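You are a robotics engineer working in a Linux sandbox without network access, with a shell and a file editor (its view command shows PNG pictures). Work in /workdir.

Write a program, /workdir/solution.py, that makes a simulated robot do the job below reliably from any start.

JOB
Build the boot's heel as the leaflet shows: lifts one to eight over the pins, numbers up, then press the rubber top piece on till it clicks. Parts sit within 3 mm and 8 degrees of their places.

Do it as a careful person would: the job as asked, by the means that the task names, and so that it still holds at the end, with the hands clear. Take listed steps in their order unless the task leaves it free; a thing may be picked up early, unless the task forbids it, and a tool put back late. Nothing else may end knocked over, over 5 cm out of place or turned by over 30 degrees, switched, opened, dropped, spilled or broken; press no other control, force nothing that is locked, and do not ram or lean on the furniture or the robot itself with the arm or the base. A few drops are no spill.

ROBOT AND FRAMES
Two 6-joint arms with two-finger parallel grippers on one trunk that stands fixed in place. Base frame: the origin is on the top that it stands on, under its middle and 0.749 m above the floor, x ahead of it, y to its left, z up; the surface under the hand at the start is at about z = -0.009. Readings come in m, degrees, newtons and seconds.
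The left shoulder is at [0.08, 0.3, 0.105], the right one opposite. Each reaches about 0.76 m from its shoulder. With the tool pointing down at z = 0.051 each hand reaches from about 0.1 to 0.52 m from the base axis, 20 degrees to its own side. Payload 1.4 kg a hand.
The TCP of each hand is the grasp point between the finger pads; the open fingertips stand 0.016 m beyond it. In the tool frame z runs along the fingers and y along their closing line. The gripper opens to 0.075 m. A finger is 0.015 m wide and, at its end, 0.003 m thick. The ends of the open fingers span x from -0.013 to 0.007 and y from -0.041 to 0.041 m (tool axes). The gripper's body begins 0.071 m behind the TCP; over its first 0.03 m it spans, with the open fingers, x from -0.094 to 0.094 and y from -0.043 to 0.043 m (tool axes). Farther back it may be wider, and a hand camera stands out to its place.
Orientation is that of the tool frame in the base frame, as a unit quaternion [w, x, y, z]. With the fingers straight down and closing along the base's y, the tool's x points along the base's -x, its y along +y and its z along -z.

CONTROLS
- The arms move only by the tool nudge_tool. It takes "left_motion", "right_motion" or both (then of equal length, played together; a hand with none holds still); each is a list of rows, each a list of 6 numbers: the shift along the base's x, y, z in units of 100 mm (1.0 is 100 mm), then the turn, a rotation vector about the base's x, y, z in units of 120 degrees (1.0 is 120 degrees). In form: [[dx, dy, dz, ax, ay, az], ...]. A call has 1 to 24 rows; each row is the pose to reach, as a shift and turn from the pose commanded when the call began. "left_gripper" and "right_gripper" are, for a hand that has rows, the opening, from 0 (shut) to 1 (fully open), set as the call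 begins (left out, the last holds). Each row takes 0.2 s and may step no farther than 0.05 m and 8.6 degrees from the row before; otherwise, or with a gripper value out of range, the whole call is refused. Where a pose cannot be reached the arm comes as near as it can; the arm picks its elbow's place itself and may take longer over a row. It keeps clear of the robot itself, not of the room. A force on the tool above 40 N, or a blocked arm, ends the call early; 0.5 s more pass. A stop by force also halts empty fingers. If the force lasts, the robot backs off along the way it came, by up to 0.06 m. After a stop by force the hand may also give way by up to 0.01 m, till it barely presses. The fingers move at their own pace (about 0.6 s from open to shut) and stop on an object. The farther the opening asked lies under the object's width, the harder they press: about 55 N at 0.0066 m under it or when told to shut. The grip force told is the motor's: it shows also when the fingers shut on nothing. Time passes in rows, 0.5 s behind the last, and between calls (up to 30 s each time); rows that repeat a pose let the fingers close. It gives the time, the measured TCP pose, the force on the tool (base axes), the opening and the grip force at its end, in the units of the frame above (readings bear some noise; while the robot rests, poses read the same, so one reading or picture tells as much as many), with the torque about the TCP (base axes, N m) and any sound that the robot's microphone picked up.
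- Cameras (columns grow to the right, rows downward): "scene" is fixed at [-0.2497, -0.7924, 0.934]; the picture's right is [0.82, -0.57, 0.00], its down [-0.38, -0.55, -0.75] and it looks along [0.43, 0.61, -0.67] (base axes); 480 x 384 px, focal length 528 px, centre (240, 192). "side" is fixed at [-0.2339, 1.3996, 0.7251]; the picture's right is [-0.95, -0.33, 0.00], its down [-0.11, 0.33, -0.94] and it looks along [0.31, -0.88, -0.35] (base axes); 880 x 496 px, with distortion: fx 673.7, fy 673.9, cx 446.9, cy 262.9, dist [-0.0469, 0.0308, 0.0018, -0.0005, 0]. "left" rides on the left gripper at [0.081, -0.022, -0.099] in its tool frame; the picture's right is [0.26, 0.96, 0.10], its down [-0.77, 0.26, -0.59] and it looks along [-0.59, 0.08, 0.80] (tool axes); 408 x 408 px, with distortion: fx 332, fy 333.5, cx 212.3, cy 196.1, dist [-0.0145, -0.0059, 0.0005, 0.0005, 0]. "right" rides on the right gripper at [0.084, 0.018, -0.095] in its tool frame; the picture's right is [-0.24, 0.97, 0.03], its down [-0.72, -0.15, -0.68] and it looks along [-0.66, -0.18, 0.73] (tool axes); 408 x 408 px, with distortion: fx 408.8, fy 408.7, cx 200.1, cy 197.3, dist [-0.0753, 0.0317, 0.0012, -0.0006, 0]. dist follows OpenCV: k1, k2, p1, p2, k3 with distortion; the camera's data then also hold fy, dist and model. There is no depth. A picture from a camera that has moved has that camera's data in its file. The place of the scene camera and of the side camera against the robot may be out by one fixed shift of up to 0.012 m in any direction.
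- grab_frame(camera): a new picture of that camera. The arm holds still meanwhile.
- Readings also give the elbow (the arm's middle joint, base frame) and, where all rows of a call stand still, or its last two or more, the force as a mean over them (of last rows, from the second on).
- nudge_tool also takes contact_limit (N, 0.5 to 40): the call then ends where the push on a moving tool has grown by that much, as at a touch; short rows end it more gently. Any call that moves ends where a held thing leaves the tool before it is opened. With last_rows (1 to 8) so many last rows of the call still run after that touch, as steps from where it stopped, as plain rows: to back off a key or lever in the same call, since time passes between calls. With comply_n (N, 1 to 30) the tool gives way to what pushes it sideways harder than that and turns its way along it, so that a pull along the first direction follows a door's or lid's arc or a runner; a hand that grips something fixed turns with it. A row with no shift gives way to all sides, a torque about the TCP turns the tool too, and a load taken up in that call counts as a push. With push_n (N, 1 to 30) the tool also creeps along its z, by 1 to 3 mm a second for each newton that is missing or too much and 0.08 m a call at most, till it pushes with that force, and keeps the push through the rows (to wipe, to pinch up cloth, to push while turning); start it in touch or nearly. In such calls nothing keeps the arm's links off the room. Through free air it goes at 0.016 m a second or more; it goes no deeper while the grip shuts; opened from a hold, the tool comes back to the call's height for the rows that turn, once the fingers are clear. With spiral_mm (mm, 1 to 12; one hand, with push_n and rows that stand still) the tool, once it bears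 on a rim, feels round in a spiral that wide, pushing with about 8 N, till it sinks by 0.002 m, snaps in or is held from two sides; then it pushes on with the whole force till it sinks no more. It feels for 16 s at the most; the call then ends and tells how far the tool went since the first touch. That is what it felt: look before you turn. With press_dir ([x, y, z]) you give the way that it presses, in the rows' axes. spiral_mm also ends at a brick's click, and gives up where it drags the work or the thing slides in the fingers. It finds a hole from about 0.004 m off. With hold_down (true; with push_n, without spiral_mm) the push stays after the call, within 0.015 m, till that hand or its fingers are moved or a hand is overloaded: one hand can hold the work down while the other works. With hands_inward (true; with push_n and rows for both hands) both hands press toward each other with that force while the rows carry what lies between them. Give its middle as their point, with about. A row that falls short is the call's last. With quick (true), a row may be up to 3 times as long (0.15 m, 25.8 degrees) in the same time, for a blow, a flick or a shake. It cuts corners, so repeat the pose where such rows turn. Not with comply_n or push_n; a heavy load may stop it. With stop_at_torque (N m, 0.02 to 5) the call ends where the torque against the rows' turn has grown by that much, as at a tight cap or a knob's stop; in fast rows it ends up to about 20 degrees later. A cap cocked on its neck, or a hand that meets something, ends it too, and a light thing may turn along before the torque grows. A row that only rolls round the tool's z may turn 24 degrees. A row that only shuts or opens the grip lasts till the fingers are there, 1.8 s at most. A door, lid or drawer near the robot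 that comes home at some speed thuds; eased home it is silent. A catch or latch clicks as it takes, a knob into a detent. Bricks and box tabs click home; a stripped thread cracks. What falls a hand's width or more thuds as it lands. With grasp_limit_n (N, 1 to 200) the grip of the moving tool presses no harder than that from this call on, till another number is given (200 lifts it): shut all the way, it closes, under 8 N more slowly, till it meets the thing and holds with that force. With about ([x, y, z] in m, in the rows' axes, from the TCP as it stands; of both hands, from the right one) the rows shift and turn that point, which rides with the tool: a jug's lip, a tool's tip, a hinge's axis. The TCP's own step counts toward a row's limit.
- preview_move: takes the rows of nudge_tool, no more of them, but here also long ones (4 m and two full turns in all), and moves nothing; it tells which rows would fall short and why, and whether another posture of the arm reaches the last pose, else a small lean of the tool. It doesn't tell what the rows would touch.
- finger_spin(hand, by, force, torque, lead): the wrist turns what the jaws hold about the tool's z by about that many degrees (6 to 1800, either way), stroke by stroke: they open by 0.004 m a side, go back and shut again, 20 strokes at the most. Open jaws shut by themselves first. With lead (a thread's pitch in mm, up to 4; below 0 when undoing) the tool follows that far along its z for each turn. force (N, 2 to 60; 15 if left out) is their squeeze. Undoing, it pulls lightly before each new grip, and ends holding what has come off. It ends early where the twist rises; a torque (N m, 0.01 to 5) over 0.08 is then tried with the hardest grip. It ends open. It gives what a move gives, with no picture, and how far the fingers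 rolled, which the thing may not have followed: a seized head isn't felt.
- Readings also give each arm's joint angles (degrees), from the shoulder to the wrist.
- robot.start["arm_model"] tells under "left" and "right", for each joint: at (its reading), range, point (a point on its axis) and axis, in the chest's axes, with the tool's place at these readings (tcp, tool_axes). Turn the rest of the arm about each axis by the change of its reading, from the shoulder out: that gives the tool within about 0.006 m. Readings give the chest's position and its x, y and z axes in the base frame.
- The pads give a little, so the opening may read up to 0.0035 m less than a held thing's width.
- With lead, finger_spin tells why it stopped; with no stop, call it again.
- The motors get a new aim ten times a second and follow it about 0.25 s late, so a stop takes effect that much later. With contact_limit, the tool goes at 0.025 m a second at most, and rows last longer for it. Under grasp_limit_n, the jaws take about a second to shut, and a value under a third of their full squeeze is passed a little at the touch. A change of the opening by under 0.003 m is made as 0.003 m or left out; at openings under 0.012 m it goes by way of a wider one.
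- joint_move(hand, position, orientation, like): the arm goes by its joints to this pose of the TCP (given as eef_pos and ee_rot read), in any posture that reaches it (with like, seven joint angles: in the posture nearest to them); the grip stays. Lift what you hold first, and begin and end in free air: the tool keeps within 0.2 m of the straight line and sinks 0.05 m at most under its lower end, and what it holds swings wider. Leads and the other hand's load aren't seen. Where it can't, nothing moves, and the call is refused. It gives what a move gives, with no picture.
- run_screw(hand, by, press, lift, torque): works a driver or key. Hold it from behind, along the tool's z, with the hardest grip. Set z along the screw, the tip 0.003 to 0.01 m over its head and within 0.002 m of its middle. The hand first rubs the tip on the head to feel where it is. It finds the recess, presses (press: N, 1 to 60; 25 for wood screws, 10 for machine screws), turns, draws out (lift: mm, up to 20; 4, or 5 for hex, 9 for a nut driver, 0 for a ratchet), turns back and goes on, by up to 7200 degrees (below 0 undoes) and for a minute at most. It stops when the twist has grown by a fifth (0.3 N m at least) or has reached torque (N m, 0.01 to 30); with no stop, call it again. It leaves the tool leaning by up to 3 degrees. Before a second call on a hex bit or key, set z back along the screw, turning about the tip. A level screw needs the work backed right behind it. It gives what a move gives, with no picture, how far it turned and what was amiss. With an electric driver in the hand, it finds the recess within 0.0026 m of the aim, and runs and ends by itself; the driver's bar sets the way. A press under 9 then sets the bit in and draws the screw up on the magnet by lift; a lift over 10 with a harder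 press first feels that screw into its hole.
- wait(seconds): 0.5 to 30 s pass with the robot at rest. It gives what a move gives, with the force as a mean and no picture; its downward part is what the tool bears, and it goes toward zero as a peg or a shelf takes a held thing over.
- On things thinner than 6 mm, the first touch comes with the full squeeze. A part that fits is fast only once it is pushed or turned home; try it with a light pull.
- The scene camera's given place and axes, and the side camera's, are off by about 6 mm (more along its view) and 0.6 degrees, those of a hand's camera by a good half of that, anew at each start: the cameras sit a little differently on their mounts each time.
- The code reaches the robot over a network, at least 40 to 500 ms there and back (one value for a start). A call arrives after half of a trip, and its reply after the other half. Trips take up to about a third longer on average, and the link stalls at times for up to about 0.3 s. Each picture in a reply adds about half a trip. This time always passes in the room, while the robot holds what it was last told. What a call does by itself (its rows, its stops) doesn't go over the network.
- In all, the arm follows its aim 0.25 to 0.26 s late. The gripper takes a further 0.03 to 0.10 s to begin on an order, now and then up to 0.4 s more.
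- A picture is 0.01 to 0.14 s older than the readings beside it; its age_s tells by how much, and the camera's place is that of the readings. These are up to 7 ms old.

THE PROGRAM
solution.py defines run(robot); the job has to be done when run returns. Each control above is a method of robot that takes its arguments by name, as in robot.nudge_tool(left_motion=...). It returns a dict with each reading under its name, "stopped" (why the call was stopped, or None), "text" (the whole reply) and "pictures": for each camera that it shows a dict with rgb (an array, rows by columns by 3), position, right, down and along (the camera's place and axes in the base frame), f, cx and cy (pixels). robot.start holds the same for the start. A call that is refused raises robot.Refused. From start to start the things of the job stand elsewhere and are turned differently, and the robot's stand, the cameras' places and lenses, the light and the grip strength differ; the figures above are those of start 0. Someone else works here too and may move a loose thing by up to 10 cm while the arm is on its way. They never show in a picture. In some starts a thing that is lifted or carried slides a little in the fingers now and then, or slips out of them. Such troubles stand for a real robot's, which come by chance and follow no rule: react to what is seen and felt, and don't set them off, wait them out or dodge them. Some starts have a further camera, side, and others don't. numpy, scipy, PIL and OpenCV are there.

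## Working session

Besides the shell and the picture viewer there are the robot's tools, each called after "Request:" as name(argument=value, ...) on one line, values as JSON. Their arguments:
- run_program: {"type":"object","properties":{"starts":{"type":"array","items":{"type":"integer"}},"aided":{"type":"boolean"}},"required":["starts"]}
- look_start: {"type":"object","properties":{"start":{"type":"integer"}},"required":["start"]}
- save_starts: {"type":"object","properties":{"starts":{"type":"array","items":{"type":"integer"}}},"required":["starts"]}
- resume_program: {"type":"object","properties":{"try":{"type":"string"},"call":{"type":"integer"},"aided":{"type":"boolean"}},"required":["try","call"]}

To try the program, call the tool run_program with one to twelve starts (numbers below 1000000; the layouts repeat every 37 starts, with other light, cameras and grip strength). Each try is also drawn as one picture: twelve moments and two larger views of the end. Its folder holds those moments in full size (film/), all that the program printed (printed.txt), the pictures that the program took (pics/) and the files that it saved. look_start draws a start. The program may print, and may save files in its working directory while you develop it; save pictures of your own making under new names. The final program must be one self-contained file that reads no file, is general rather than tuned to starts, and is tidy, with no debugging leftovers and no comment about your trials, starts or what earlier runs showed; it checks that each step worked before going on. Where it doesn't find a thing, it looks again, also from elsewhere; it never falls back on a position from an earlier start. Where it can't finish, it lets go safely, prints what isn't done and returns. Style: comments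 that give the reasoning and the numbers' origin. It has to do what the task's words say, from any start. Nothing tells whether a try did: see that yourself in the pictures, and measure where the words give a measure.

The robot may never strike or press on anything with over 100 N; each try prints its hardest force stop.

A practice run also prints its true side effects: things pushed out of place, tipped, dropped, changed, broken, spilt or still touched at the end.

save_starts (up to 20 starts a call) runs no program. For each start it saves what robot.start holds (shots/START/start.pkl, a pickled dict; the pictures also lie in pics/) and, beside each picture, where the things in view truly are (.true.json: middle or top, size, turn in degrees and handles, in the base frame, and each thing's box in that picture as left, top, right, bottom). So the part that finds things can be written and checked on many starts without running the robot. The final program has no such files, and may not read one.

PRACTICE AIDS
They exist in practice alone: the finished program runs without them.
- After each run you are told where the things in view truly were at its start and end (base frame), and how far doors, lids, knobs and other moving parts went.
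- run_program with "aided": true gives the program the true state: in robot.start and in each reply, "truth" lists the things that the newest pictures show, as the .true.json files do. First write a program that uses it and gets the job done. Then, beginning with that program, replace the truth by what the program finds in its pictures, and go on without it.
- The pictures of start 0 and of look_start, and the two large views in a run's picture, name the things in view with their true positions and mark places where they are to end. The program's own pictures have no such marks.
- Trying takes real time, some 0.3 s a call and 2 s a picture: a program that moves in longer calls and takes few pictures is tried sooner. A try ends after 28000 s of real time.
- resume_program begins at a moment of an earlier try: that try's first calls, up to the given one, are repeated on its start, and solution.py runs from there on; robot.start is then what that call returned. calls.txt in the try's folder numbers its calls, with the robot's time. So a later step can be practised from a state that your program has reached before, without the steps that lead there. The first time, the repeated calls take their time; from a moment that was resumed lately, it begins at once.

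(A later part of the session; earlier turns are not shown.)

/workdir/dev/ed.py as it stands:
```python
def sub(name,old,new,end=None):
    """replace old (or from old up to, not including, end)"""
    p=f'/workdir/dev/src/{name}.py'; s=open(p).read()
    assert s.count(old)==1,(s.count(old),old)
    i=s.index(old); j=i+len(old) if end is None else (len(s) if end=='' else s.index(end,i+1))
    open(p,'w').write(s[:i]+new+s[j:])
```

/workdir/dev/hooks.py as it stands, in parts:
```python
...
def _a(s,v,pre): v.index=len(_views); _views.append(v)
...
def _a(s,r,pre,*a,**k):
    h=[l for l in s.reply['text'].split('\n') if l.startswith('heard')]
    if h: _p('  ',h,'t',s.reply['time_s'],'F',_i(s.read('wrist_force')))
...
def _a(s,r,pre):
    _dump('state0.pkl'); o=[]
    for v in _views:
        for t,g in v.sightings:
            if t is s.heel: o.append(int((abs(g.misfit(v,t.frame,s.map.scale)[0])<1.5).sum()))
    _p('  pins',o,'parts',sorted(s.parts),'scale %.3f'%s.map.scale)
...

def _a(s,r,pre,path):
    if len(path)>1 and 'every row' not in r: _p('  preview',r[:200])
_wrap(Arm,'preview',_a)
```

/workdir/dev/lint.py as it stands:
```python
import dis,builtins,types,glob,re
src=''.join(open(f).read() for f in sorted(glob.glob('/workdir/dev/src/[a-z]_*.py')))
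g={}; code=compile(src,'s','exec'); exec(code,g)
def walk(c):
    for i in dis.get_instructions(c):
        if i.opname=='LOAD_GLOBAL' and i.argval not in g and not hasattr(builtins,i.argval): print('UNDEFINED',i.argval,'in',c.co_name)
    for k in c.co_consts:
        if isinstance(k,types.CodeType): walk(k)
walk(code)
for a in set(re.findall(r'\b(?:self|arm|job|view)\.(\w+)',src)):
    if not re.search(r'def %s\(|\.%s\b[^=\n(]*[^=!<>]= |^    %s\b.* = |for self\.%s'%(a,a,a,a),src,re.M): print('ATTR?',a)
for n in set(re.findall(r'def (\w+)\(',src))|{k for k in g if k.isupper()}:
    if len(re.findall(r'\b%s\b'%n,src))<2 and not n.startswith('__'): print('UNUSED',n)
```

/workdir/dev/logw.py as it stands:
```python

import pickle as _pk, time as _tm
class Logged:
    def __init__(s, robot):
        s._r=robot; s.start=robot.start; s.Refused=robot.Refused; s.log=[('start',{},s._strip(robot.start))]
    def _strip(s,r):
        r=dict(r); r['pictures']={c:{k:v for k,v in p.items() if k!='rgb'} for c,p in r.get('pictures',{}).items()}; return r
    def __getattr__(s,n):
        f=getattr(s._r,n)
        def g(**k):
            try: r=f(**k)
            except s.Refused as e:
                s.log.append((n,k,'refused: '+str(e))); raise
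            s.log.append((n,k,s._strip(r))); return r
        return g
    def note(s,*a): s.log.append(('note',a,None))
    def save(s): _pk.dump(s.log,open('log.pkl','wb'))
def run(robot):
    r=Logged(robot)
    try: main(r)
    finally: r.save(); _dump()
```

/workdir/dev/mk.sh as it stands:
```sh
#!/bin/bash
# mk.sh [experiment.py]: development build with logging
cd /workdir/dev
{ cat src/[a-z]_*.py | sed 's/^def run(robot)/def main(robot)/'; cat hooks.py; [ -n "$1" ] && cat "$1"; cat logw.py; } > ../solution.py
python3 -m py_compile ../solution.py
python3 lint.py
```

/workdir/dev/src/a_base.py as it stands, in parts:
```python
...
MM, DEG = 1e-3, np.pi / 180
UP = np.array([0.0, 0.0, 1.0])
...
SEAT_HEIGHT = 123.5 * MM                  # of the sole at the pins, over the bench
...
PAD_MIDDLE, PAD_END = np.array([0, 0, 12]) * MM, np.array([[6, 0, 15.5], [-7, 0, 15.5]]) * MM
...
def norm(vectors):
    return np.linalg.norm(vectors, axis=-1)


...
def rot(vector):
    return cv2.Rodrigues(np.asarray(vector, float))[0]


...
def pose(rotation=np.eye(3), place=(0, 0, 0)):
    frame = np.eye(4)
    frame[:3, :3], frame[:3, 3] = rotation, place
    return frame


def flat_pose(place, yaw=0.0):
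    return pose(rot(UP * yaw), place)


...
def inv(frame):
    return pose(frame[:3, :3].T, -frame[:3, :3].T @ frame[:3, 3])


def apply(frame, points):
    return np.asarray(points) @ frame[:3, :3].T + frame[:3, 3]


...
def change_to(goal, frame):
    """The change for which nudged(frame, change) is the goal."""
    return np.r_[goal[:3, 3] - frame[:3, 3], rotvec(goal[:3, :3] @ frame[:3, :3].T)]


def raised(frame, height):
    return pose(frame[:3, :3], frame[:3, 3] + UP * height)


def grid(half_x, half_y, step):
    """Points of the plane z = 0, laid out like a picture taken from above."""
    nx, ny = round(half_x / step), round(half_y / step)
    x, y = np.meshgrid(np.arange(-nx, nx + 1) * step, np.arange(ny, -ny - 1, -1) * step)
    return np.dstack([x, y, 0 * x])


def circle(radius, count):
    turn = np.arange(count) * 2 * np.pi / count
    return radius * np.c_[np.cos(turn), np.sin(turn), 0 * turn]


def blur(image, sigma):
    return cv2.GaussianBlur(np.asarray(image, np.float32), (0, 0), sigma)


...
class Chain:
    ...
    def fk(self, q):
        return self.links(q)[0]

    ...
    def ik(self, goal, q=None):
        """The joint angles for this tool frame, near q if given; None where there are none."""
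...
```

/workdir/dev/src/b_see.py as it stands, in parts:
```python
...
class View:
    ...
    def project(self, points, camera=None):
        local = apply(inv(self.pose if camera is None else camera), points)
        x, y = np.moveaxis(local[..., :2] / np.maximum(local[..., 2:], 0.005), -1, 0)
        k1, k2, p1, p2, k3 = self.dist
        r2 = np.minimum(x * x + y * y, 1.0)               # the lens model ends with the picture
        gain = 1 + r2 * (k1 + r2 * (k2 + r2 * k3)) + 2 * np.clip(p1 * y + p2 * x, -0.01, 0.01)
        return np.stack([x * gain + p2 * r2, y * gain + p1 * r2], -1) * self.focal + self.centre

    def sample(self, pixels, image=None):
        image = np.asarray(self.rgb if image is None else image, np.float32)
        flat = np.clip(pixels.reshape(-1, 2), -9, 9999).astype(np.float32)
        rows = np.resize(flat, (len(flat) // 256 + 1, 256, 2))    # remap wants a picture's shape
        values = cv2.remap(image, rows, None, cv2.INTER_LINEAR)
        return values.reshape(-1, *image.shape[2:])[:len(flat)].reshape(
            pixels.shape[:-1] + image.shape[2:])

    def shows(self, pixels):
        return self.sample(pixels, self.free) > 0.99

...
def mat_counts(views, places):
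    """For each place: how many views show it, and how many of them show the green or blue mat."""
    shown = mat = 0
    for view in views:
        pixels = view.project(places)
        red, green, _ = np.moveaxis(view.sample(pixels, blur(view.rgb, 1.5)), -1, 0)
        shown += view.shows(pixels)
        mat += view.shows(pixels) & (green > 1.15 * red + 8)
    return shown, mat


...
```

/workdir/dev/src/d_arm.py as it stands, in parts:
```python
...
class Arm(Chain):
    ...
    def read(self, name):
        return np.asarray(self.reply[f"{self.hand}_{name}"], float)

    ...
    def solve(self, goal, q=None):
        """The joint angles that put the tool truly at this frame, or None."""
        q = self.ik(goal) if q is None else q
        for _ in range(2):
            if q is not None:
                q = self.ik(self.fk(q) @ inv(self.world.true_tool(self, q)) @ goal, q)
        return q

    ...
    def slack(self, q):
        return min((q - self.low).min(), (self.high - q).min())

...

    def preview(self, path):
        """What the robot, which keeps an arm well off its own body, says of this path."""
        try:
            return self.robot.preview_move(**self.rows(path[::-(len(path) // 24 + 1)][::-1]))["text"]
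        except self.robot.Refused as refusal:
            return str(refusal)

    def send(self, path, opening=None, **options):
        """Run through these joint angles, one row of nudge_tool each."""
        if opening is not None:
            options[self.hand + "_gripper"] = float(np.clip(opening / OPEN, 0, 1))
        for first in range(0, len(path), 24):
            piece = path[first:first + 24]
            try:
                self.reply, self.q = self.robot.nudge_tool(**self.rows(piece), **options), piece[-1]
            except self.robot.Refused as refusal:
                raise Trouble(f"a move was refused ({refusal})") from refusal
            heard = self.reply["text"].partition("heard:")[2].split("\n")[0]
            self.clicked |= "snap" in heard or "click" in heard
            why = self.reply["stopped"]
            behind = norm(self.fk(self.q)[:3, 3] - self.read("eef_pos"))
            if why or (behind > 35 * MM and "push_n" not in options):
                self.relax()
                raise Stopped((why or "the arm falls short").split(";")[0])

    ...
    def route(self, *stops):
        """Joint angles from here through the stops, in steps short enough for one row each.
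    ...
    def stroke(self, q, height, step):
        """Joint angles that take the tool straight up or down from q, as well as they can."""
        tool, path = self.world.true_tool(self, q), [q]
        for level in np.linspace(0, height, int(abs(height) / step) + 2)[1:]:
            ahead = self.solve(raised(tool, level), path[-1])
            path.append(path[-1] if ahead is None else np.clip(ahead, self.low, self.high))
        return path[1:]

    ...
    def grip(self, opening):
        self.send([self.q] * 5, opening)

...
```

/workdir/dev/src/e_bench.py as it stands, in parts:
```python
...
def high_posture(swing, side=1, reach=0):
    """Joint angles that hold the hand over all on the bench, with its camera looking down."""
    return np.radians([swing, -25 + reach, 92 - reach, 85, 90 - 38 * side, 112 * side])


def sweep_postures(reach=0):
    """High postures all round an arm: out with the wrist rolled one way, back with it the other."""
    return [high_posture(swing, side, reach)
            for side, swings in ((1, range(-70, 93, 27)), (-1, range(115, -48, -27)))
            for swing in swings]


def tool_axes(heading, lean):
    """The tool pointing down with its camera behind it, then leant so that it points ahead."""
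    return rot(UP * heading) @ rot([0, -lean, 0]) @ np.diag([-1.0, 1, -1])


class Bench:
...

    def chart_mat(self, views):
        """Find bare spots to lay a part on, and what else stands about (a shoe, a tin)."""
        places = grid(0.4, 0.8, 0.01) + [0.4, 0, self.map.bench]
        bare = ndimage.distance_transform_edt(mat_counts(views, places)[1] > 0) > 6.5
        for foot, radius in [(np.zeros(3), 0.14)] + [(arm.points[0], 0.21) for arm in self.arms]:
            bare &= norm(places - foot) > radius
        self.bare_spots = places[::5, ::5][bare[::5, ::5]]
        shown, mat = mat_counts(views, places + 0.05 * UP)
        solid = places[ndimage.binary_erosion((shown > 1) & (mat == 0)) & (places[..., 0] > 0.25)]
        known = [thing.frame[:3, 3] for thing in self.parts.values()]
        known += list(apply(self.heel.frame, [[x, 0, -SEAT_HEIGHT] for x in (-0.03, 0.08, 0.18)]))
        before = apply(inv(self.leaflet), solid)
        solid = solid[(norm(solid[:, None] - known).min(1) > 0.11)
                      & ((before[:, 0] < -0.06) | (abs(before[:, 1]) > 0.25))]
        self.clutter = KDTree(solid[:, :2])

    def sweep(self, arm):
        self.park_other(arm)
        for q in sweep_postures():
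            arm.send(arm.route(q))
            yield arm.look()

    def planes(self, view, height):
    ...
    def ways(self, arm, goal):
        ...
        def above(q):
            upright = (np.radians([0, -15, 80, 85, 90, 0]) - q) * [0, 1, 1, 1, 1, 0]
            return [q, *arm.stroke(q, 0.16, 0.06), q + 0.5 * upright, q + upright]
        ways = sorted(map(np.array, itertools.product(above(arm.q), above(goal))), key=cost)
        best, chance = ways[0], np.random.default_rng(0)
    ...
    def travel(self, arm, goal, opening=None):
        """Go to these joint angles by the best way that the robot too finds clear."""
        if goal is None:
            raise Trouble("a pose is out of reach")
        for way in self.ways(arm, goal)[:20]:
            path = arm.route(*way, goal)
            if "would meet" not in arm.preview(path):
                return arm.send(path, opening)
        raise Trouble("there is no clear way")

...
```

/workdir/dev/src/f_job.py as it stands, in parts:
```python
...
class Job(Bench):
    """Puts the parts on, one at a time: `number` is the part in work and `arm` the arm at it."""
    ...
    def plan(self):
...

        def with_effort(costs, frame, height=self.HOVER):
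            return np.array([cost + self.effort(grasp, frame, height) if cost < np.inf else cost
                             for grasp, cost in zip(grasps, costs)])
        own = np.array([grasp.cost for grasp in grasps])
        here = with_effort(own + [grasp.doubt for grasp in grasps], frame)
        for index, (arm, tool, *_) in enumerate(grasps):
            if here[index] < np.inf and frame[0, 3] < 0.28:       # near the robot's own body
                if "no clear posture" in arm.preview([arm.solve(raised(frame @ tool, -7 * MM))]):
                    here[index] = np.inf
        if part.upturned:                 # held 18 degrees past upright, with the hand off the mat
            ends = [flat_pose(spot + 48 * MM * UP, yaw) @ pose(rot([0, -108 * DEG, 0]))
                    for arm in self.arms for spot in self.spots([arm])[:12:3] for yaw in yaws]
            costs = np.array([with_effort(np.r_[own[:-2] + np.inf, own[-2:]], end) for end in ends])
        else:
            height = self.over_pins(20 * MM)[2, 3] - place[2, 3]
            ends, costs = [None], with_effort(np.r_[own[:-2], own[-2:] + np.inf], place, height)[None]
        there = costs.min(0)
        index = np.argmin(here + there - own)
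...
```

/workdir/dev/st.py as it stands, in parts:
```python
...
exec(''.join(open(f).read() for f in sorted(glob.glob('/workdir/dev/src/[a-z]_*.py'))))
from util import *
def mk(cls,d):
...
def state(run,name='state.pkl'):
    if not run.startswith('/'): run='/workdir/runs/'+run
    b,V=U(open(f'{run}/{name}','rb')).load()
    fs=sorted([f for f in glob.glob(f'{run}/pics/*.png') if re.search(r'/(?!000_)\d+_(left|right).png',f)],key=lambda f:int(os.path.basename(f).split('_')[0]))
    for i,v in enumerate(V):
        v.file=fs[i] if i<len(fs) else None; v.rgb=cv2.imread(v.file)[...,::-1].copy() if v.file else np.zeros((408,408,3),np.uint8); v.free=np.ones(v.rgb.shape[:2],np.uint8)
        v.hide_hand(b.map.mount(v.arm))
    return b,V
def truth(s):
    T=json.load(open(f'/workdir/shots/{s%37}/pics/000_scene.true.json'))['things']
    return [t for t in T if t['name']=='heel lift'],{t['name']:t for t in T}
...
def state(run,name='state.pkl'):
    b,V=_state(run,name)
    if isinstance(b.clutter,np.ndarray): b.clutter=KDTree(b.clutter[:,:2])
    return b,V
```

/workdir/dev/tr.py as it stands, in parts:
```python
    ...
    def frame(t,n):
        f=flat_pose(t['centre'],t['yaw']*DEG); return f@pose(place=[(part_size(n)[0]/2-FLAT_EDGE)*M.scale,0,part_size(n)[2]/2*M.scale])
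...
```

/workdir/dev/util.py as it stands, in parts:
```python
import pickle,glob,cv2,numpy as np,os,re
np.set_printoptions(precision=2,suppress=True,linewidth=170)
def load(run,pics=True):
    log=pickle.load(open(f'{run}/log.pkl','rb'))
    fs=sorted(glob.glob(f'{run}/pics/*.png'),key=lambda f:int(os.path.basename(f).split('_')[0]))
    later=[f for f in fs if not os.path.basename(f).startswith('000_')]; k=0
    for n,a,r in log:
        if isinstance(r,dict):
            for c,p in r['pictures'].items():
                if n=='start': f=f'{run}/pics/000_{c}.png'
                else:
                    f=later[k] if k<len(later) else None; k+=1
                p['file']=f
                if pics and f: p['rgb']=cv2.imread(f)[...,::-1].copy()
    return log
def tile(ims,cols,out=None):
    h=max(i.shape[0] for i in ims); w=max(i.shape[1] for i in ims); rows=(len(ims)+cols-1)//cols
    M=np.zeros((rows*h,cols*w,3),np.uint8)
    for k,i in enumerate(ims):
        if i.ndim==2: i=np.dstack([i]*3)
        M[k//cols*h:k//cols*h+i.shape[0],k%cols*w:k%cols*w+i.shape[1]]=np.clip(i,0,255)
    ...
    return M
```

```bash
cd /workdir/dev && export OMP_NUM_THREADS=1 && python - <<'E'
import pickle
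L=pickle.load(open('../runs/021_start14/log.pkl','rb'))
P=[(i,l) for i,l in enumerate(L) if l[0]=='preview_move']
for i,l in P[-16:-7]: print(i,l[2]['text'][45:])
E
tail -22 ../runs/021_start14/calls.txt | cut -c1-100; cat tops.py; python tops.py | cut -c1-150 | head -40; cat x4.py
```

```text
703 e arm would meet the robot's body; short by 0.073 m and 31.0 degrees; no clear posture reaches the last pose from here)
704 e arm would meet the robot's body; short by 0.075 m and 31.0 degrees; no clear posture reaches the last pose from here)
705 e arm would meet the robot's body; short by 0.078 m and 32.0 degrees; no clear posture reaches the last pose from here)
706 e arm would meet the robot's body; short by 0.08 m and 32.0 degrees; no clear posture reaches the last pose from here)
707 e arm would meet the robot's body; short by 0.082 m and 34.0 degrees; no clear posture reaches the last pose from here)
708 e arm would meet the robot's body; short by 0.084 m and 34.0 degrees; no clear posture reaches the last pose from here)
709 nt 6 at its end (1 is at the shoulder); short by 0.723 m and 175.0 degrees; no clear posture reaches the last pose from here)
710 nt 4 at its end (1 is at the shoulder); short by 0.716 m and 174.0 degrees; no clear posture reaches the last pose from here)
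711 e arm would meet the robot's body; short by 0.025 m and 4.0 degrees; no clear posture reaches the last pose from here; it does with the tool turned by [-17.0, 25.0, -4.0] degrees about the base axes)
699 997.1 s nudge_tool
700 997.5 s grab_frame
701 998.8 s nudge_tool
702 999.9 s preview_move
703 1000.3 s preview_move
704 1000.6 s preview_move
705 1001.0 s preview_move
706 1001.4 s preview_move
707 1001.8 s preview_move
708 1002.1 s preview_move
709 1002.5 s preview_move
710 1002.9 s preview_move
711 1003.2 s preview_move
712 1003.6 s preview_move
713 1004.0 s preview_move
714 1004.3 s preview_move
715 1004.7 s preview_move
716 1005.0 s preview_move
717 1005.4 s preview_move
718 1012.3 s preview_move
719 1018.0 s nudge_tool
720 1021.1 s nudge_tool
from st import *
ims=[]
for run in sys.argv[1:]:
    b,V=state(run); M=b.map; k=0
    for v in V:
        for t,g in v.sightings:
            if len(g.points)>10 and g.points[:,2].min()<-0.0075:
                d=norm(v.pose[:3,3]-t.frame[:3,3]); k+=1
                if run=='018_start1' and k>6 and k%2: continue
                P=grid(25*MM,20*MM,0.5*MM); px=v.project(apply(t.frame,P*M.scale)); L=np.log(v.sample(px).mean(-1)+10)
                r=norm(P[None]-HOLES[:,None,None]); hs=[L[abs(x-5*MM)<MM].mean()-L[x<2*MM].mean() for x in r]
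                prof=L[22:59,18:83].mean(0); prof-=ndimage.gaussian_filter1d(prof,5); F=abs(np.fft.rfft(prof*np.hanning(65),256))/16; f=np.argmax(F[15:40])+15
                im=np.clip(128+250*(L-np.median(L[20:60,20:80])),0,255).astype(np.uint8); im=cv2.cvtColor(cv2.resize(im,None,fx=1.3,fy=1.3),cv2.COLOR_GRAY2RGB)
                cv2.putText(im,'%s v%d %d'%(run[9:],v.index,d/MM),(1,10),0,0.38,(255,0,0),1); cv2.putText(im,'%.2f %.2f %.2f/%d'%(*hs,F[f],f),(1,102),0,0.38,(255,0,0),1); ims.append(im)
print(len(ims)); tile(ims[:84],12,'/tmp/o.png')
print({t.get('tilt',0) for s in range(37) for t in truth(s)[0]+[truth(s)[1]['rubber top piece']]})
0
def main(robot):
    b=Job(robot); L,R=b.arms; rng=np.random.default_rng(1)
    for arm in b.arms:
        lifted = pose(rot(-0.4 * arm.axes[1]) @ arm.tool[:3, :3], arm.tool[:3, 3] + 0.12 * UP)
        arm.send(arm.route(np.clip(arm.ik(lifted, arm.q), arm.low, arm.high), b.PARK), OPEN)
    out=[]
    for arm in b.arms:
        for sw in ((-30,0,30,60,90,115) if arm is L else (0,45,90,115)):
            arm.send(arm.route(np.radians([sw,-15,100,80,90,0])))
            n=0
            while n<40:
                r=rng.uniform(0.09,0.3 if sw>50 else 0.22); yaw=np.arctan2(*(arm.fk(arm.q)[:3,3]-arm.points[0])[1::-1])+rng.uniform(-0.25,0.25)
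                p=arm.points[0]*[1,1,0]+[r*np.cos(yaw),r*np.sin(yaw),0]
                ax=tool_axes(yaw+rng.uniform(-115,115)*DEG,rng.uniform(-25,35)*DEG)
                fr=[pose(ax,p+UP*z) for z in np.linspace(0.095,0.005,16)]; qs=[]
                for f in fr: qs.append(arm.ik(f,qs[-1] if qs else None))
                if any(q is None or arm.slack(q)<0 for q in qs): continue
                rows=np.array([change_to(f,arm.fk(arm.q)) for f in fr])/np.repeat([0.1,120*DEG],3)
                rep=robot._r.preview_move(**{arm.hand+'_motion':rows.tolist()}); n+=1
                out.append((arm.hand,qs,fr,{k:v for k,v in rep.items() if k!='pictures'}))
        arm.send(arm.route(b.PARK))
    _pk.dump(out,open('prev.pkl','wb'))Traceback (most recent call last):
  File "/workdir/dev/tops.py", line 15, in <module>
    print(len(ims)); tile(ims[:84],12,'/tmp/o.png')
                     ~~~~^^^^^^^^^^^^^^^^^^^^^^^^^^
  File "/workdir/dev/util.py", line 17, in tile
    h=max(i.shape[0] for i in ims); w=max(i.shape[1] for i in ims); rows=(len(ims)+cols-1)//cols
ValueError: max() iterable argument is empty
```

```bash
cd /workdir/dev && export OMP_NUM_THREADS=1 && ls ../runs/*/state0.pkl | tr '\n' ' '; cat > clut.py <<'E'
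from st import *
ims=[]
for run in sys.argv[1:]:
    b,V=state(run,'state0.pkl'); V=V[:28]; b.chart_mat(V)
    places=grid(0.5,0.8,0.005)+[0.4,0,b.map.bench]
    st=[]
    for v in V:
        px=v.project(places); c=v.sample(px); c[~v.shows(px)]=np.nan; st.append(c)
    import warnings; warnings.simplefilter('ignore')
    im=np.nan_to_num(np.nanmedian(st,0)).astype(np.uint8).copy()
    P=lambda p:(int((p[0]+0.1)/0.005),int((0.8-p[1])/0.005))
    for p in b.bare_spots: cv2.circle(im,P(p),2,(255,255,255),-1)
    for p in b.clutter.data: cv2.circle(im,P(p),0,(255,0,0),-1)
    T=truth(int(run.split('start')[1]))[1]
    for n in ('sealed cement tin','sneaker'):
        if n in T: cv2.ellipse(im,P(T[n]['centre']),(int(T[n]['size'][0]*100),int(T[n]['size'][1]*100)),-T[n]['yaw'],0,360,(255,255,0),1)
    cv2.putText(im,run[9:],(2,12),0,0.4,(255,255,0),1); ims.append(im)
tile(ims,6,'/tmp/o.png')
E
rm -f /tmp/o.png; python clut.py $(ls -d ../runs/0{18,20}_*/state0.pkl | cut -d/ -f3)
```

```text
../runs/009_start0/state0.pkl ../runs/009_start14/state0.pkl ../runs/009_start21/state0.pkl ../runs/009_start28/state0.pkl ../runs/018_start1/state0.pkl ../runs/018_start14/state0.pkl ../runs/018_start28/state0.pkl ../runs/018_start3/state0.pkl ../runs/018_start5/state0.pkl ../runs/018_start7/state0.pkl ../runs/021_start1/state0.pkl ../runs/021_start14/state0.pkl ls: cannot access '../runs/020_*/state0.pkl': No such file or directory
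```

View /tmp/o.png

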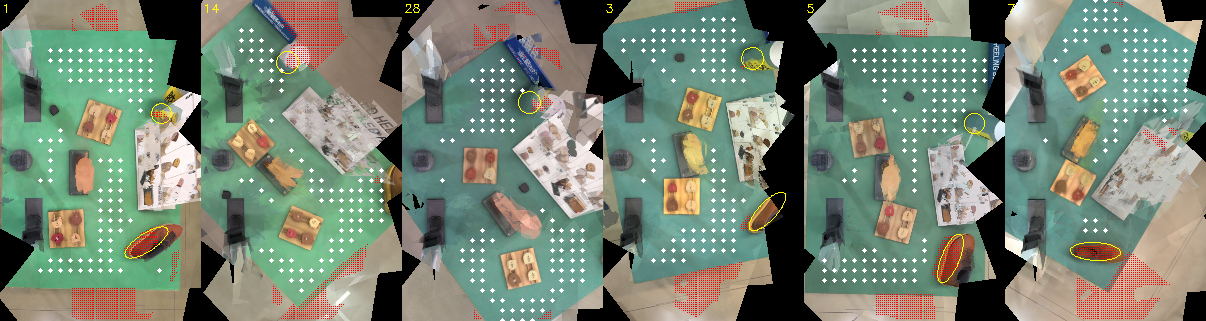

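```bash
cd /workdir/dev && export OMP_NUM_THREADS=1 && cat > t2.py <<'E'
from st import *
ims=[]
for run in sys.argv[1:]:
    b,V=state(run); V=V[:28]
    T=truth(int(run.split('start')[1]))[1]
    if 'sealed cement tin' not in T: continue
    c=np.array(T['sealed cement tin']['centre'])
    vs=[v for v in V if v.shows(v.project(c))]
    print(run,len(vs),len([v for v in V if v.shows(v.project(c+0.06*UP))]))
    for v in vs[:1]+vs[-1:]: ims.append(cv2.resize(v.rgb,(204,204),interpolation=cv2.INTER_AREA))
tile(ims,6,'/tmp/o.png')
E
rm -f /tmp/o.png; python t2.py 018_start{1,14,28,3,5} 020_start{19,32} 016_start{21,9}; python - <<'E'
from st import *
for s in range(37):
    T=truth(s)[1]; o=[]
    for n in ('rubber top piece','sealed cement tin','sneaker'):
        if n in T:
            c=np.array(T[n]['centre']); o.append('%s %s r=%.2f'%(n[-5:],c[:2],min(norm(c[:2]-[0.06,y]) for y in (-.3,.3))))
    print(s,' | '.join(o))
E
```

```text
0 piece [0.15 0.17] r=0.16 | t tin [0.8 0.2] r=0.74 | eaker [ 0.55 -0.46] r=0.51
1 piece [0.16 0.25] r=0.12 | t tin [0.71 0.23] r=0.65 | eaker [ 0.63 -0.41] r=0.58
2 piece [0.32 0.43] r=0.29 | t tin [0.68 0.24] r=0.62 | eaker [ 0.63 -0.53] r=0.62
3 piece [0.28 0.52] r=0.31 | t tin [0.65 0.51] r=0.62 | eaker [ 0.72 -0.26] r=0.66
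4 piece [0.47 0.35] r=0.41 | t tin [0.76 0.27] r=0.70 | eaker [ 0.58 -0.52] r=0.57
5 piece [0.43 0.31] r=0.37 | t tin [0.75 0.18] r=0.70 | eaker [ 0.63 -0.49] r=0.60
6 piece [0.24 0.12] r=0.26 | t tin [0.76 0.2 ] r=0.71 | eaker [ 0.62 -0.52] r=0.60
7 piece [0.4  0.56] r=0.43 | eaker [ 0.35 -0.46] r=0.33
8 piece [0.42 0.52] r=0.42 | t tin [0.76 0.42] r=0.70 | eaker [ 0.65 -0.31] r=0.59
9 piece [0.2  0.43] r=0.19 | t tin [0.69 0.38] r=0.63 | eaker [ 0.71 -0.44] r=0.67
10 piece [0.51 0.25] r=0.45 | t tin [0.74 0.21] r=0.69 | eaker [ 0.69 -0.55] r=0.68
11 piece [0.44 0.59] r=0.48 | eaker [ 0.62 -0.36] r=0.57
12 piece [0.39 0.61] r=0.45 | eaker [ 0.62 -0.4 ] r=0.57
13 piece [0.21 0.37] r=0.17 | t tin [0.72 0.25] r=0.66 | eaker [ 0.63 -0.43] r=0.59
14 piece [ 0.02 -0.17] r=0.14 | t tin [0.33 0.49] r=0.33
15 piece [0.27 0.45] r=0.26 | t tin [0.65 0.41] r=0.60 | eaker [ 0.73 -0.3 ] r=0.67
16 piece [0.29 0.38] r=0.25 | t tin [0.65 0.36] r=0.59 | eaker [ 0.72 -0.42] r=0.67
17 piece [0.12 0.19] r=0.12 | t tin [0.65 0.27] r=0.59 | eaker [ 0.64 -0.43] r=0.59
18 piece [ 0.12 -0.09] r=0.22 | t tin [0.43 0.45] r=0.40
19 piece [0.15 0.26] r=0.11 | t tin [0.69 0.27] r=0.63 | eaker [ 0.81 -0.45] r=0.76
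20 piece [0.36 0.01] r=0.42 | t tin [0.62 0.33] r=0.56 | eaker [ 0.61 -0.44] r=0.57
21 piece [0.46 0.64] r=0.52 | eaker [ 0.57 -0.31] r=0.51
22 piece [0.19 0.41] r=0.17 | t tin [0.69 0.39] r=0.63 | eaker [ 0.66 -0.35] r=0.60
23 piece [0.47 0.23] r=0.42 | t tin [0.78 0.25] r=0.72 | eaker [ 0.61 -0.57] r=0.61
24 piece [0.4  0.05] r=0.42 | t tin [0.62 0.34] r=0.56 | eaker [ 0.56 -0.37] r=0.51
25 piece [0.45 0.19] r=0.41 | t tin [0.7  0.38] r=0.64 | eaker [ 0.75 -0.35] r=0.69
26 piece [0.23 0.16] r=0.22 | t tin [0.68 0.1 ] r=0.65
27 piece [0.34 0.53] r=0.37 | t tin [0.8  0.25] r=0.74 | eaker [ 0.65 -0.41] r=0.60
28 piece [ 0.5  -0.14] r=0.47 | t tin [0.54 0.29] r=0.48
29 piece [0.4  0.43] r=0.37 | t tin [0.74 0.25] r=0.68 | eaker [ 0.65 -0.49] r=0.62
30 piece [0.41 0.42] r=0.37 | t tin [0.7 0.2] r=0.65 | eaker [ 0.48 -0.48] r=0.46
31 piece [0.24 0.23] r=0.20 | t tin [0.83 0.3 ] r=0.77 | eaker [ 0.61 -0.49] r=0.59
32 piece [0.09 0.12] r=0.19 | t tin [0.74 0.37] r=0.69 | eaker [ 0.59 -0.44] r=0.54
33 piece [0.19 0.37] r=0.15 | t tin [0.7 0.3] r=0.64 | eaker [ 0.7  -0.39] r=0.65
34 piece [0.46 0.26] r=0.40 | t tin [0.76 0.4 ] r=0.71 | eaker [ 0.69 -0.44] r=0.64
35 piece [0.38 0.2 ] r=0.34 | t tin [0.67 0.39] r=0.62 | eaker [ 0.71 -0.36] r=0.65
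36 piece [0.39 0.38] r=0.34 | t tin [0.76 0.28] r=0.70 | eaker [ 0.68 -0.47] r=0.64Traceback (most recent call last):
  File "/workdir/dev/t2.py", line 4, in <module>
    b,V=state(run); V=V[:28]
        ~~~~~^^^^^
  File "/workdir/dev/st.py", line 28, in state
    b,V=_state(run,name)
        ~~~~~~^^^^^^^^^^
  File "/workdir/dev/st.py", line 10, in state
    b,V=U(open(f'{run}/{name}','rb')).load()
        ~~~~~~~~~~~~~~~~~~~~~~~~~~~~~~~~~~^^
TypeError: Grasp.__new__() missing 1 required positional argument: 'doubt'
```

View /tmp/o.png

```text
The path /tmp/o.png does not exist. Please provide a valid path.
```

```bash
cd /workdir/dev && export OMP_NUM_THREADS=1 && sed -i 's/^from util import \*/from util import *\nGrasp.__new__.__defaults__=(0,)/' st.py; rm -f /tmp/o.png; python t2.py 018_start{1,14,28,3,5} 020_start{19,32} 016_start{21,9}
```

```text
018_start1 2 0
018_start14 6 5
018_start28 2 1
018_start3 1 0
018_start5 1 0
020_start19 3 1
020_start32 1 0
016_start9 0 0
```

View /tmp/o.png

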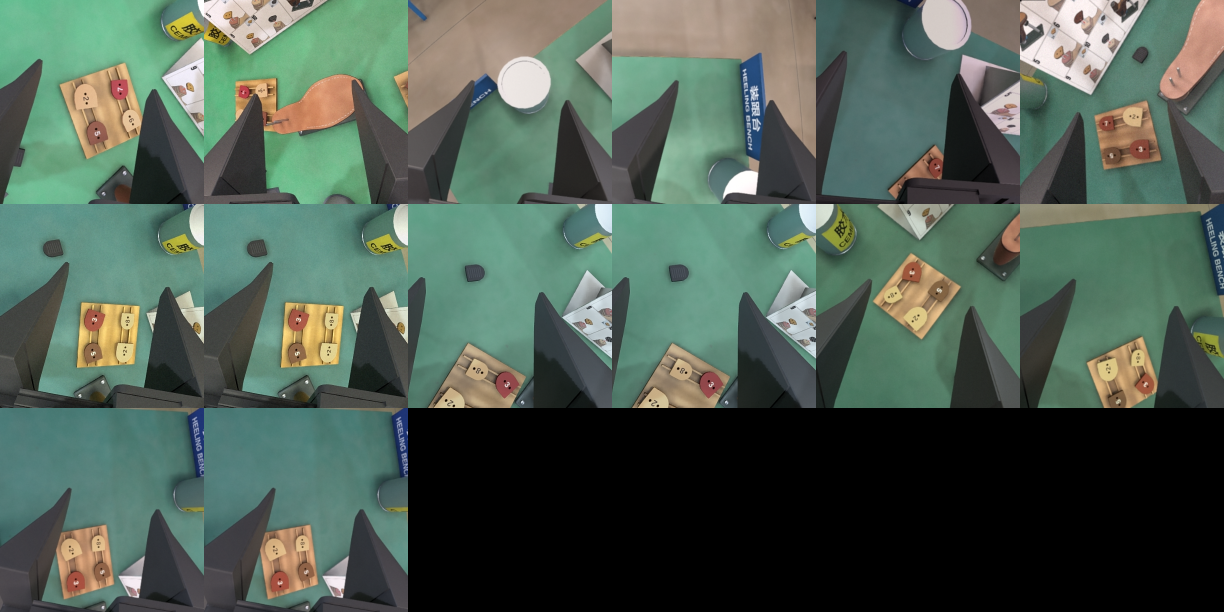

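```bash
cd /workdir/dev && export OMP_NUM_THREADS=1 && python - <<'E'
from ed import sub
sub('b_see','''        red, green, _ = np.moveaxis(view.sample(pixels, blur(view.rgb, 1.5)), -1, 0)
        shown += view.shows(pixels)
        mat += view.shows(pixels) & (green > 1.15 * red + 8)
''','''        red, green, blue = np.moveaxis(view.sample(pixels, blur(view.rgb, 1.5)), -1, 0)
        shown += view.shows(pixels)
        mat += view.shows(pixels) & (green > 1.15 * red + 8) & (blue < 1.4 * green)
''')
sub('b_see','show the green or blue mat','show the green mat')
sub('e_bench','    def chart_mat(self, views):','''    def chart_mat(self, views):
        """Find what else stands about, which is where no view sees the mat at a shoe's height or
        at that of the lid of the green tin. Then find bare spots to lay a part on."""
        places = grid(0.4, 0.8, 0.01) + [0.4, 0, self.map.bench]
        solid = False
        for height in (0.04, 0.115):
            shown, mat = mat_counts(views, places + height * UP)
            solid |= ndimage.binary_opening((shown > 0) & (mat == 0))
        solid = places[solid & (places[..., 0] > 0.22)]
        known = [thing.frame[:3, 3] for thing in self.parts.values()]
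        known += list(apply(self.heel.frame, [[x, 0, -SEAT_HEIGHT] for x in (-0.03, 0.08, 0.18)]))
        before = apply(inv(self.leaflet), solid)
        solid = solid[(norm(solid[:, None] - known).min(1) > 0.11)
                      & ((before[:, 0] < -0.1) | (abs(before[:, 1]) > 0.25))]
        self.clutter = KDTree(solid[:, :2])
        bare = ndimage.distance_transform_edt(mat_counts(views, places)[1] > 0) > 6.5
        bare &= self.clutter.query(places[..., :2])[0] > 0.12
        for foot, radius in [(np.zeros(3), 0.14)] + [(arm.points[0], 0.21) for arm in self.arms]:
            bare &= norm(places - foot) > radius
        self.bare_spots = places[::4, ::4][bare[::4, ::4]]

''','    def sweep(self, arm)')
E
sed -i "s/b,V=state(run,'state0.pkl'); V=V\[:28\]/b,V=state(run,'state0.pkl' if os.path.exists('..\/runs\/'+run+'\/state0.pkl') else 'state.pkl'); V=V[:14]+V[14:28]/" clut.py
rm -f /tmp/o.png; python clut.py 018_start{1,14,28,3,5,7} 020_start{19,32} 021_start14
```

```text
(no output)
```

View /tmp/o.png

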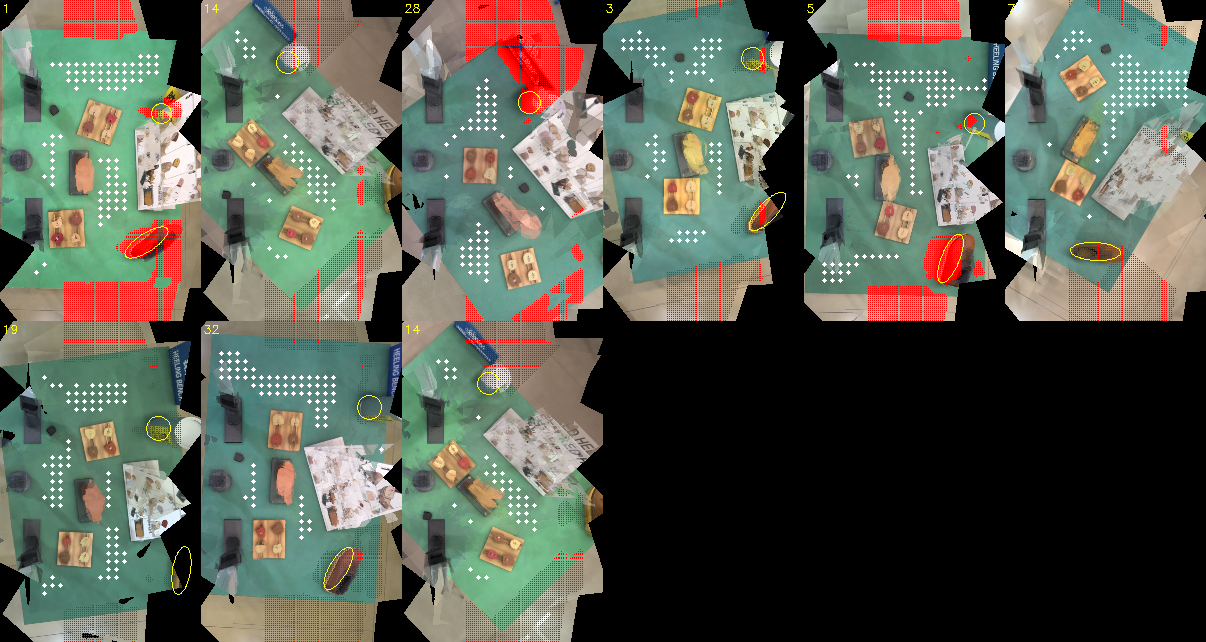

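```bash
cd /workdir/dev && export OMP_NUM_THREADS=1 && python - <<'E'
from ed import sub
sub('e_bench','        solid = False\n','''        known = [thing.frame[:3, 3] for thing in self.parts.values()]
        known += list(apply(self.heel.frame, [[x, 0, -SEAT_HEIGHT] for x in (-0.03, 0.08, 0.18)]))
        before = apply(inv(self.leaflet), places)
        unknown = ((norm(places[:, :, None] - known).min(2) > 0.11) & (places[..., 0] > 0.22)
                   & ((before[..., 0] < -0.1) | (abs(before[..., 1]) > 0.25)))
        witnesses = np.max([ndimage.grey_opening(shown * (mat == 0), 3) * unknown for shown, mat in
                            (mat_counts(views, places + z * UP) for z in (0.04, 0.115))], axis=0)
        self.clutter = KDTree(places[witnesses > 1][:, :2])
        bare = ndimage.distance_transform_edt(mat_counts(views, places)[1] > 0, 0.01) > 0.065
        bare &= ndimage.distance_transform_edt(witnesses == 0, 0.01) > 0.11
''','        for foot, radius in')
E
rm -f /tmp/o.png; python clut.py 018_start{1,14,28,3,5,7} 020_start{19,32} 021_start14
cat > x5.py <<'E'
def main(robot):
    b=Job(robot); L,R=b.arms; arm=R
    frame=flat_pose([0.016,-0.171,0.0075],171*DEG)
    arm.send(arm.route(high_posture(40),np.radians([100,-15,100,80,90,10])))
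    out=[]
    for op in (75,52):
      arm.grip(op*MM)
      for head in (0,270):
        for dyaw in (-10,0,10):
          line=''
          for lean in range(-42,13,9):
            cell=[]
            for roll in (-8,0,8):
                ax=tool_axes((head+dyaw)*DEG,lean*DEG)@rot([roll*DEG,0,0])
                pl=-ax@PAD_MIDDLE; pl[2]=-0.008-(PAD_END@ax[2]).min()
                g=frame@pose(ax,pl); q=arm.ik(g)
                if q is None or arm.slack(q)<0: cell.append('--'); continue
                rows=np.array([change_to(raised(g,z),arm.fk(arm.q)) for z in np.arange(110,-10,-5)*MM])/np.repeat([0.1,120*DEG],3)
                t=robot._r.preview_move(right_motion=rows.tolist())['text']
                if 'short: row' in t:
                    ks=[int(k) for k in t.split('short: row')[1].split('(')[0].split(',')]
                    cell.append('%d'%(115-5*ks[0]))
                else: cell.append('ok')
            line+=' %d:'%lean+'/'.join(cell)
          print(op,head+dyaw,line)
E
./mk.sh x5.py
```

```text
UNUSED tilt_of
```

Request:
resume_program(try="021_start14", call=4)

```text
start 14: the program crashed; ended at 16 s after 0 calls; force stops 0; side effects: none; picture: runs/022_start14/film.png
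truly, at the start (base frame, m): heel lift middle [0.41, -0.395, 0.019], turned 174.0 degrees; heel lift middle [0.078, 0.085, 0.019], turned 145.0 degrees; heel lift middle [0.199, 0.084, 0.019], turned 121.0 degrees; heel lift middle [0.133, 0.027, 0.019], turned -23.0 degrees; heel lift middle [0.362, -0.286, 0.019], turned -10.0 degrees; heel lift middle [0.44, -0.317, 0.019], turned -35.0 degrees; heel lift middle [0.334, -0.369, 0.019], turned 154.0 degrees; heel lift middle [0.145, 0.149, 0.019], turned -56.0 degrees; rubber top piece middle [0.016, -0.171, 0.003], turned 171.0 degrees; ribbed board middle [0.383, -0.342, 0.008], turned -24.0 degrees; sealed cement tin middle [0.333, 0.487, 0.059], turned 86.0 degrees; heel leaflet middle [0.514, 0.142, 0.134], turned -46.0 degrees; ribbed board middle [0.14, 0.083, 0.008], turned -48.0 degrees
truly, at the end (base frame, m): heel lift middle [0.41, -0.395, 0.019], turned 174.0 degrees; heel lift middle [0.078, 0.085, 0.019], turned 145.0 degrees; heel lift middle [0.199, 0.084, 0.019], turned 121.0 degrees; heel lift middle [0.133, 0.027, 0.019], turned -23.0 degrees; heel lift middle [0.362, -0.286, 0.019], turned -10.0 degrees; heel lift middle [0.44, -0.317, 0.019], turned -35.0 degrees; heel lift middle [0.334, -0.369, 0.019], turned 154.0 degrees; heel lift middle [0.145, 0.149, 0.019], turned -56.0 degrees; rubber top piece middle [0.016, -0.171, 0.003], turned 171.0 degrees; sealed cement tin middle [0.333, 0.487, 0.059], turned 86.0 degrees; ribbed board middle [0.383, -0.342, 0.008], turned -24.0 degrees
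Traceback (most recent call last):
  File "solution.py", line 1802, in run
    try: main(r)
         ~~~~^^^
  File "solution.py", line 1759, in main
    b=Job(robot); L,R=b.arms; arm=R
  File "solution.py", line 1710, in g
    try: r=f(self,*a,**k)
           ~^^^^^^^^^^^^^
  File "solution.py", line 1263, in __init__
    super().__init__(robot)
    ~~~~~~~~~~~~~~~~^^^^^^^
  File "solution.py", line 1021, in __init__
    self.arms = [Arm(robot, hand, self.map) for hand in HANDS]
                 ~~~^^^^^^^^^^^^^^^^^^^^^^^
  File "solution.py", line 835, in __init__
    super().__init__(robot.start, hand)
    ~~~~~~~~~~~~~~~~^^^^^^^^^^^^^^^^^^^
  File "solution.py", line 205, in __init__
    self.mount = inv(self.tool) @ camera_pose(start["pictures"][hand])
                                              ~~~~~~~~~~~~~~~~~^^^^^^
KeyError: 'left'

During handling of the above exception, another exception occurred:

Traceback (most recent call last):
  File "solution.py", line 1803, in run
    finally: r.save(); _dump()
                       ~~~~~^^
  File "solution.py", line 1704, in _dump
    _pk.dump((_jobs[0],_views),open(name,'wb')); _out.flush()
              ~~~~~^^^
IndexError: list index out of range
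```

View /tmp/o.png

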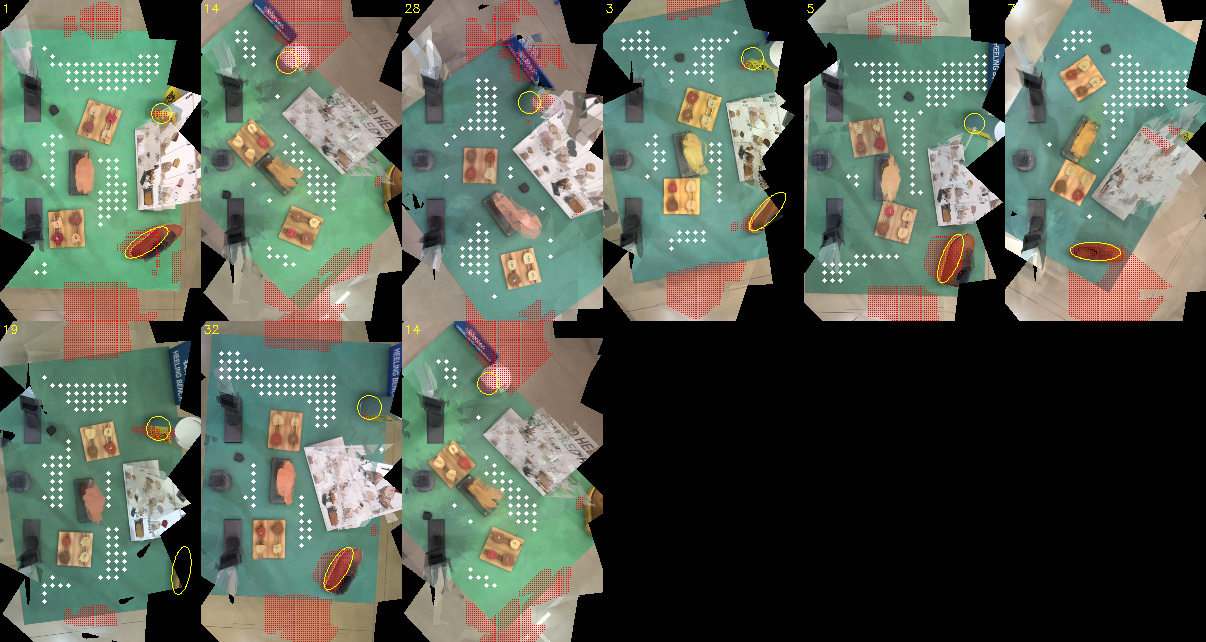

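```bash
cd /workdir/dev && python - <<'E'
s=open('x5.py').read()
s=s.replace("    arm.send(arm.route(high_posture(40)","""    lifted = pose(rot(-0.4 * arm.axes[1]) @ arm.tool[:3, :3], arm.tool[:3, 3] + 0.12 * UP)
    arm.send(arm.route(np.clip(arm.ik(lifted, arm.q), arm.low, arm.high),high_posture(0)""")
open('x5.py','w').write(s)
E
./mk.sh x5.py
```

```text
UNUSED tilt_of
```

Request:
run_program(starts=[14], aided=true)

```text
start 14: the program ran to its end; ended at 108 s after 257 calls; force stops 0; side effects: none; picture: runs/023_start14/film.png
truly, at the start (base frame, m): heel lift middle [0.41, -0.395, 0.019], turned 174.0 degrees; heel lift middle [0.078, 0.085, 0.019], turned 145.0 degrees; heel lift middle [0.199, 0.084, 0.019], turned 121.0 degrees; heel lift middle [0.133, 0.027, 0.019], turned -23.0 degrees; heel lift middle [0.362, -0.286, 0.019], turned -10.0 degrees; heel lift middle [0.44, -0.317, 0.019], turned -35.0 degrees; heel lift middle [0.334, -0.369, 0.019], turned 154.0 degrees; heel lift middle [0.145, 0.149, 0.019], turned -56.0 degrees; rubber top piece middle [0.016, -0.171, 0.003], turned 171.0 degrees; ribbed board middle [0.383, -0.342, 0.008], turned -24.0 degrees; sealed cement tin middle [0.333, 0.487, 0.059], turned 86.0 degrees; heel leaflet middle [0.514, 0.142, 0.134], turned -46.0 degrees; ribbed board middle [0.14, 0.083, 0.008], turned -48.0 degrees
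truly, at the end (base frame, m): heel lift middle [0.41, -0.395, 0.019], turned 174.0 degrees; heel lift middle [0.078, 0.085, 0.019], turned 145.0 degrees; heel lift middle [0.199, 0.084, 0.019], turned 121.0 degrees; heel lift middle [0.133, 0.027, 0.019], turned -23.0 degrees; heel lift middle [0.362, -0.286, 0.019], turned -10.0 degrees; heel lift middle [0.44, -0.317, 0.019], turned -35.0 degrees; heel lift middle [0.334, -0.369, 0.019], turned 154.0 degrees; heel lift middle [0.145, 0.149, 0.019], turned -56.0 degrees; rubber top piece middle [0.016, -0.171, 0.003], turned 171.0 degrees; sealed cement tin middle [0.333, 0.487, 0.059], turned 86.0 degrees; ribbed board middle [0.14, 0.083, 0.008], turned -48.0 degrees; heel leaflet middle [0.514, 0.142, 0.134], turned -46.0 degrees
75 -10  -42:110/110/110 -33:110/110/110 -24:110/110/110 -15:110/ok/ok -6:ok/ok/ok 3:ok/ok/0 12:5/5/0
75 0  -42:110/110/110 -33:110/110/110 -24:110/110/50 -15:110/ok/ok -6:ok/ok/ok 3:5/15/20 12:35/35/55
75 10  -42:110/110/110 -33:110/110/110 -24:110/110/55 -15:110/50/55 -6:50/55/60 3:50/55/60 12:50/55/60
75 260  -42:110/110/110 -33:110/110/110 -24:55/110/110 -15:60/50/75 -6:60/55/50 3:60/55/50 12:60/55/50
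75 270  -42:110/110/110 -33:110/110/110 -24:110/110/110 -15:55/40/110 -6:ok/ok/40 3:30/25/15 12:40/40/35
75 280  -42:110/110/110 -33:110/110/110 -24:110/110/110 -15:5/100/110 -6:-5/ok/40 3:30/-5/ok 12:55/25/10
52 -10  -42:110/110/110 -33:110/110/110 -24:110/110/110 -15:110/ok/ok -6:ok/ok/ok 3:ok/ok/0 12:0/5/5
52 0  -42:110/110/110 -33:110/110/110 -24:110/110/ok -15:110/ok/ok -6:ok/ok/ok 3:ok/0/10 12:15/25/30
52 10  -42:110/110/110 -33:110/110/110 -24:110/110/ok -15:110/ok/ok -6:ok/-5/25 3:10/25/35 12:30/35/40
52 260  -42:110/110/110 -33:110/110/110 -24:10/110/110 -15:ok/-5/75 -6:30/5/25 3:40/30/15 12:40/35/30
52 270  -42:110/110/110 -33:110/110/110 -24:110/110/110 -15:ok/40/110 -6:ok/ok/40 3:20/5/ok 12:30/25/20
52 280  -42:110/110/110 -33:110/110/110 -24:110/110/110 -15:5/100/110 -6:-5/ok/40 3:30/-5/ok 12:55/25/0
```

```bash
cd /workdir/dev && export OMP_NUM_THREADS=1 && python - <<'E'
from ed import sub
sub('d_arm','    def preview(self, path):','''    def preview(self, *stops):
        """What the robot, which keeps an arm well off its own body, says of 24 rows from here
        through these joint angles."""
        path = [np.linspace(*leg, 24 // len(stops) + 1)[1:] for leg in zip((self.q,) + stops, stops)]
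        try:
            return self.robot.preview_move(**self.rows(np.vstack(path)))["text"]
        except self.robot.Refused as refusal:
            return str(refusal)

''','    def send(self')
sub('e_bench','''            path = arm.route(*way, goal)
            if "would meet" not in arm.preview(path):
                return arm.send(path, opening)
''','''            if "would meet" not in arm.preview(*way, goal):
                return arm.send(arm.route(*way, goal), opening)
''')
sub('e_bench','''            upright = (np.radians([0, -15, 80, 85, 90, 0]) - q) * [0, 1, 1, 1, 1, 0]
            return [q, *arm.stroke(q, 0.16, 0.06), q + 0.5 * upright, q + upright]
''','''            return [q, *arm.stroke(q, 0.16, 0.06), (q + upright(q)) / 2, upright(q)]
''')
sub('e_bench','def sweep_postures','''def upright(q):
    """The arm drawn up high, with its swing and its hand's roll as they are."""
    return np.r_[q[0], np.radians([-15, 80, 85, 90]), q[5]]


def sweep_postures''')
sub('f_job','''                if "no clear posture" in arm.preview([arm.solve(raised(frame @ tool, -7 * MM))]):
                    here[index] = np.inf
''','''                q = arm.solve(frame @ tool)
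                high, low = arm.stroke(q, 0.1, 0.05)[-1], arm.stroke(q, -7 * MM, 0.05)[-1]
                if "24 (" in arm.preview(upright(arm.q), upright(q), high, low):
                    here[index] = np.inf                          # the last row falls short
''')
s=open('hooks.py').read()
s=s.replace("""def _a(s,r,pre,path):
    if len(path)>1 and""","""def _a(s,r,pre,*path):
    if len(path)==3 and""")
open('hooks.py','w').write(s)
E
./mk.sh
```

```text
UNUSED tilt_of
```

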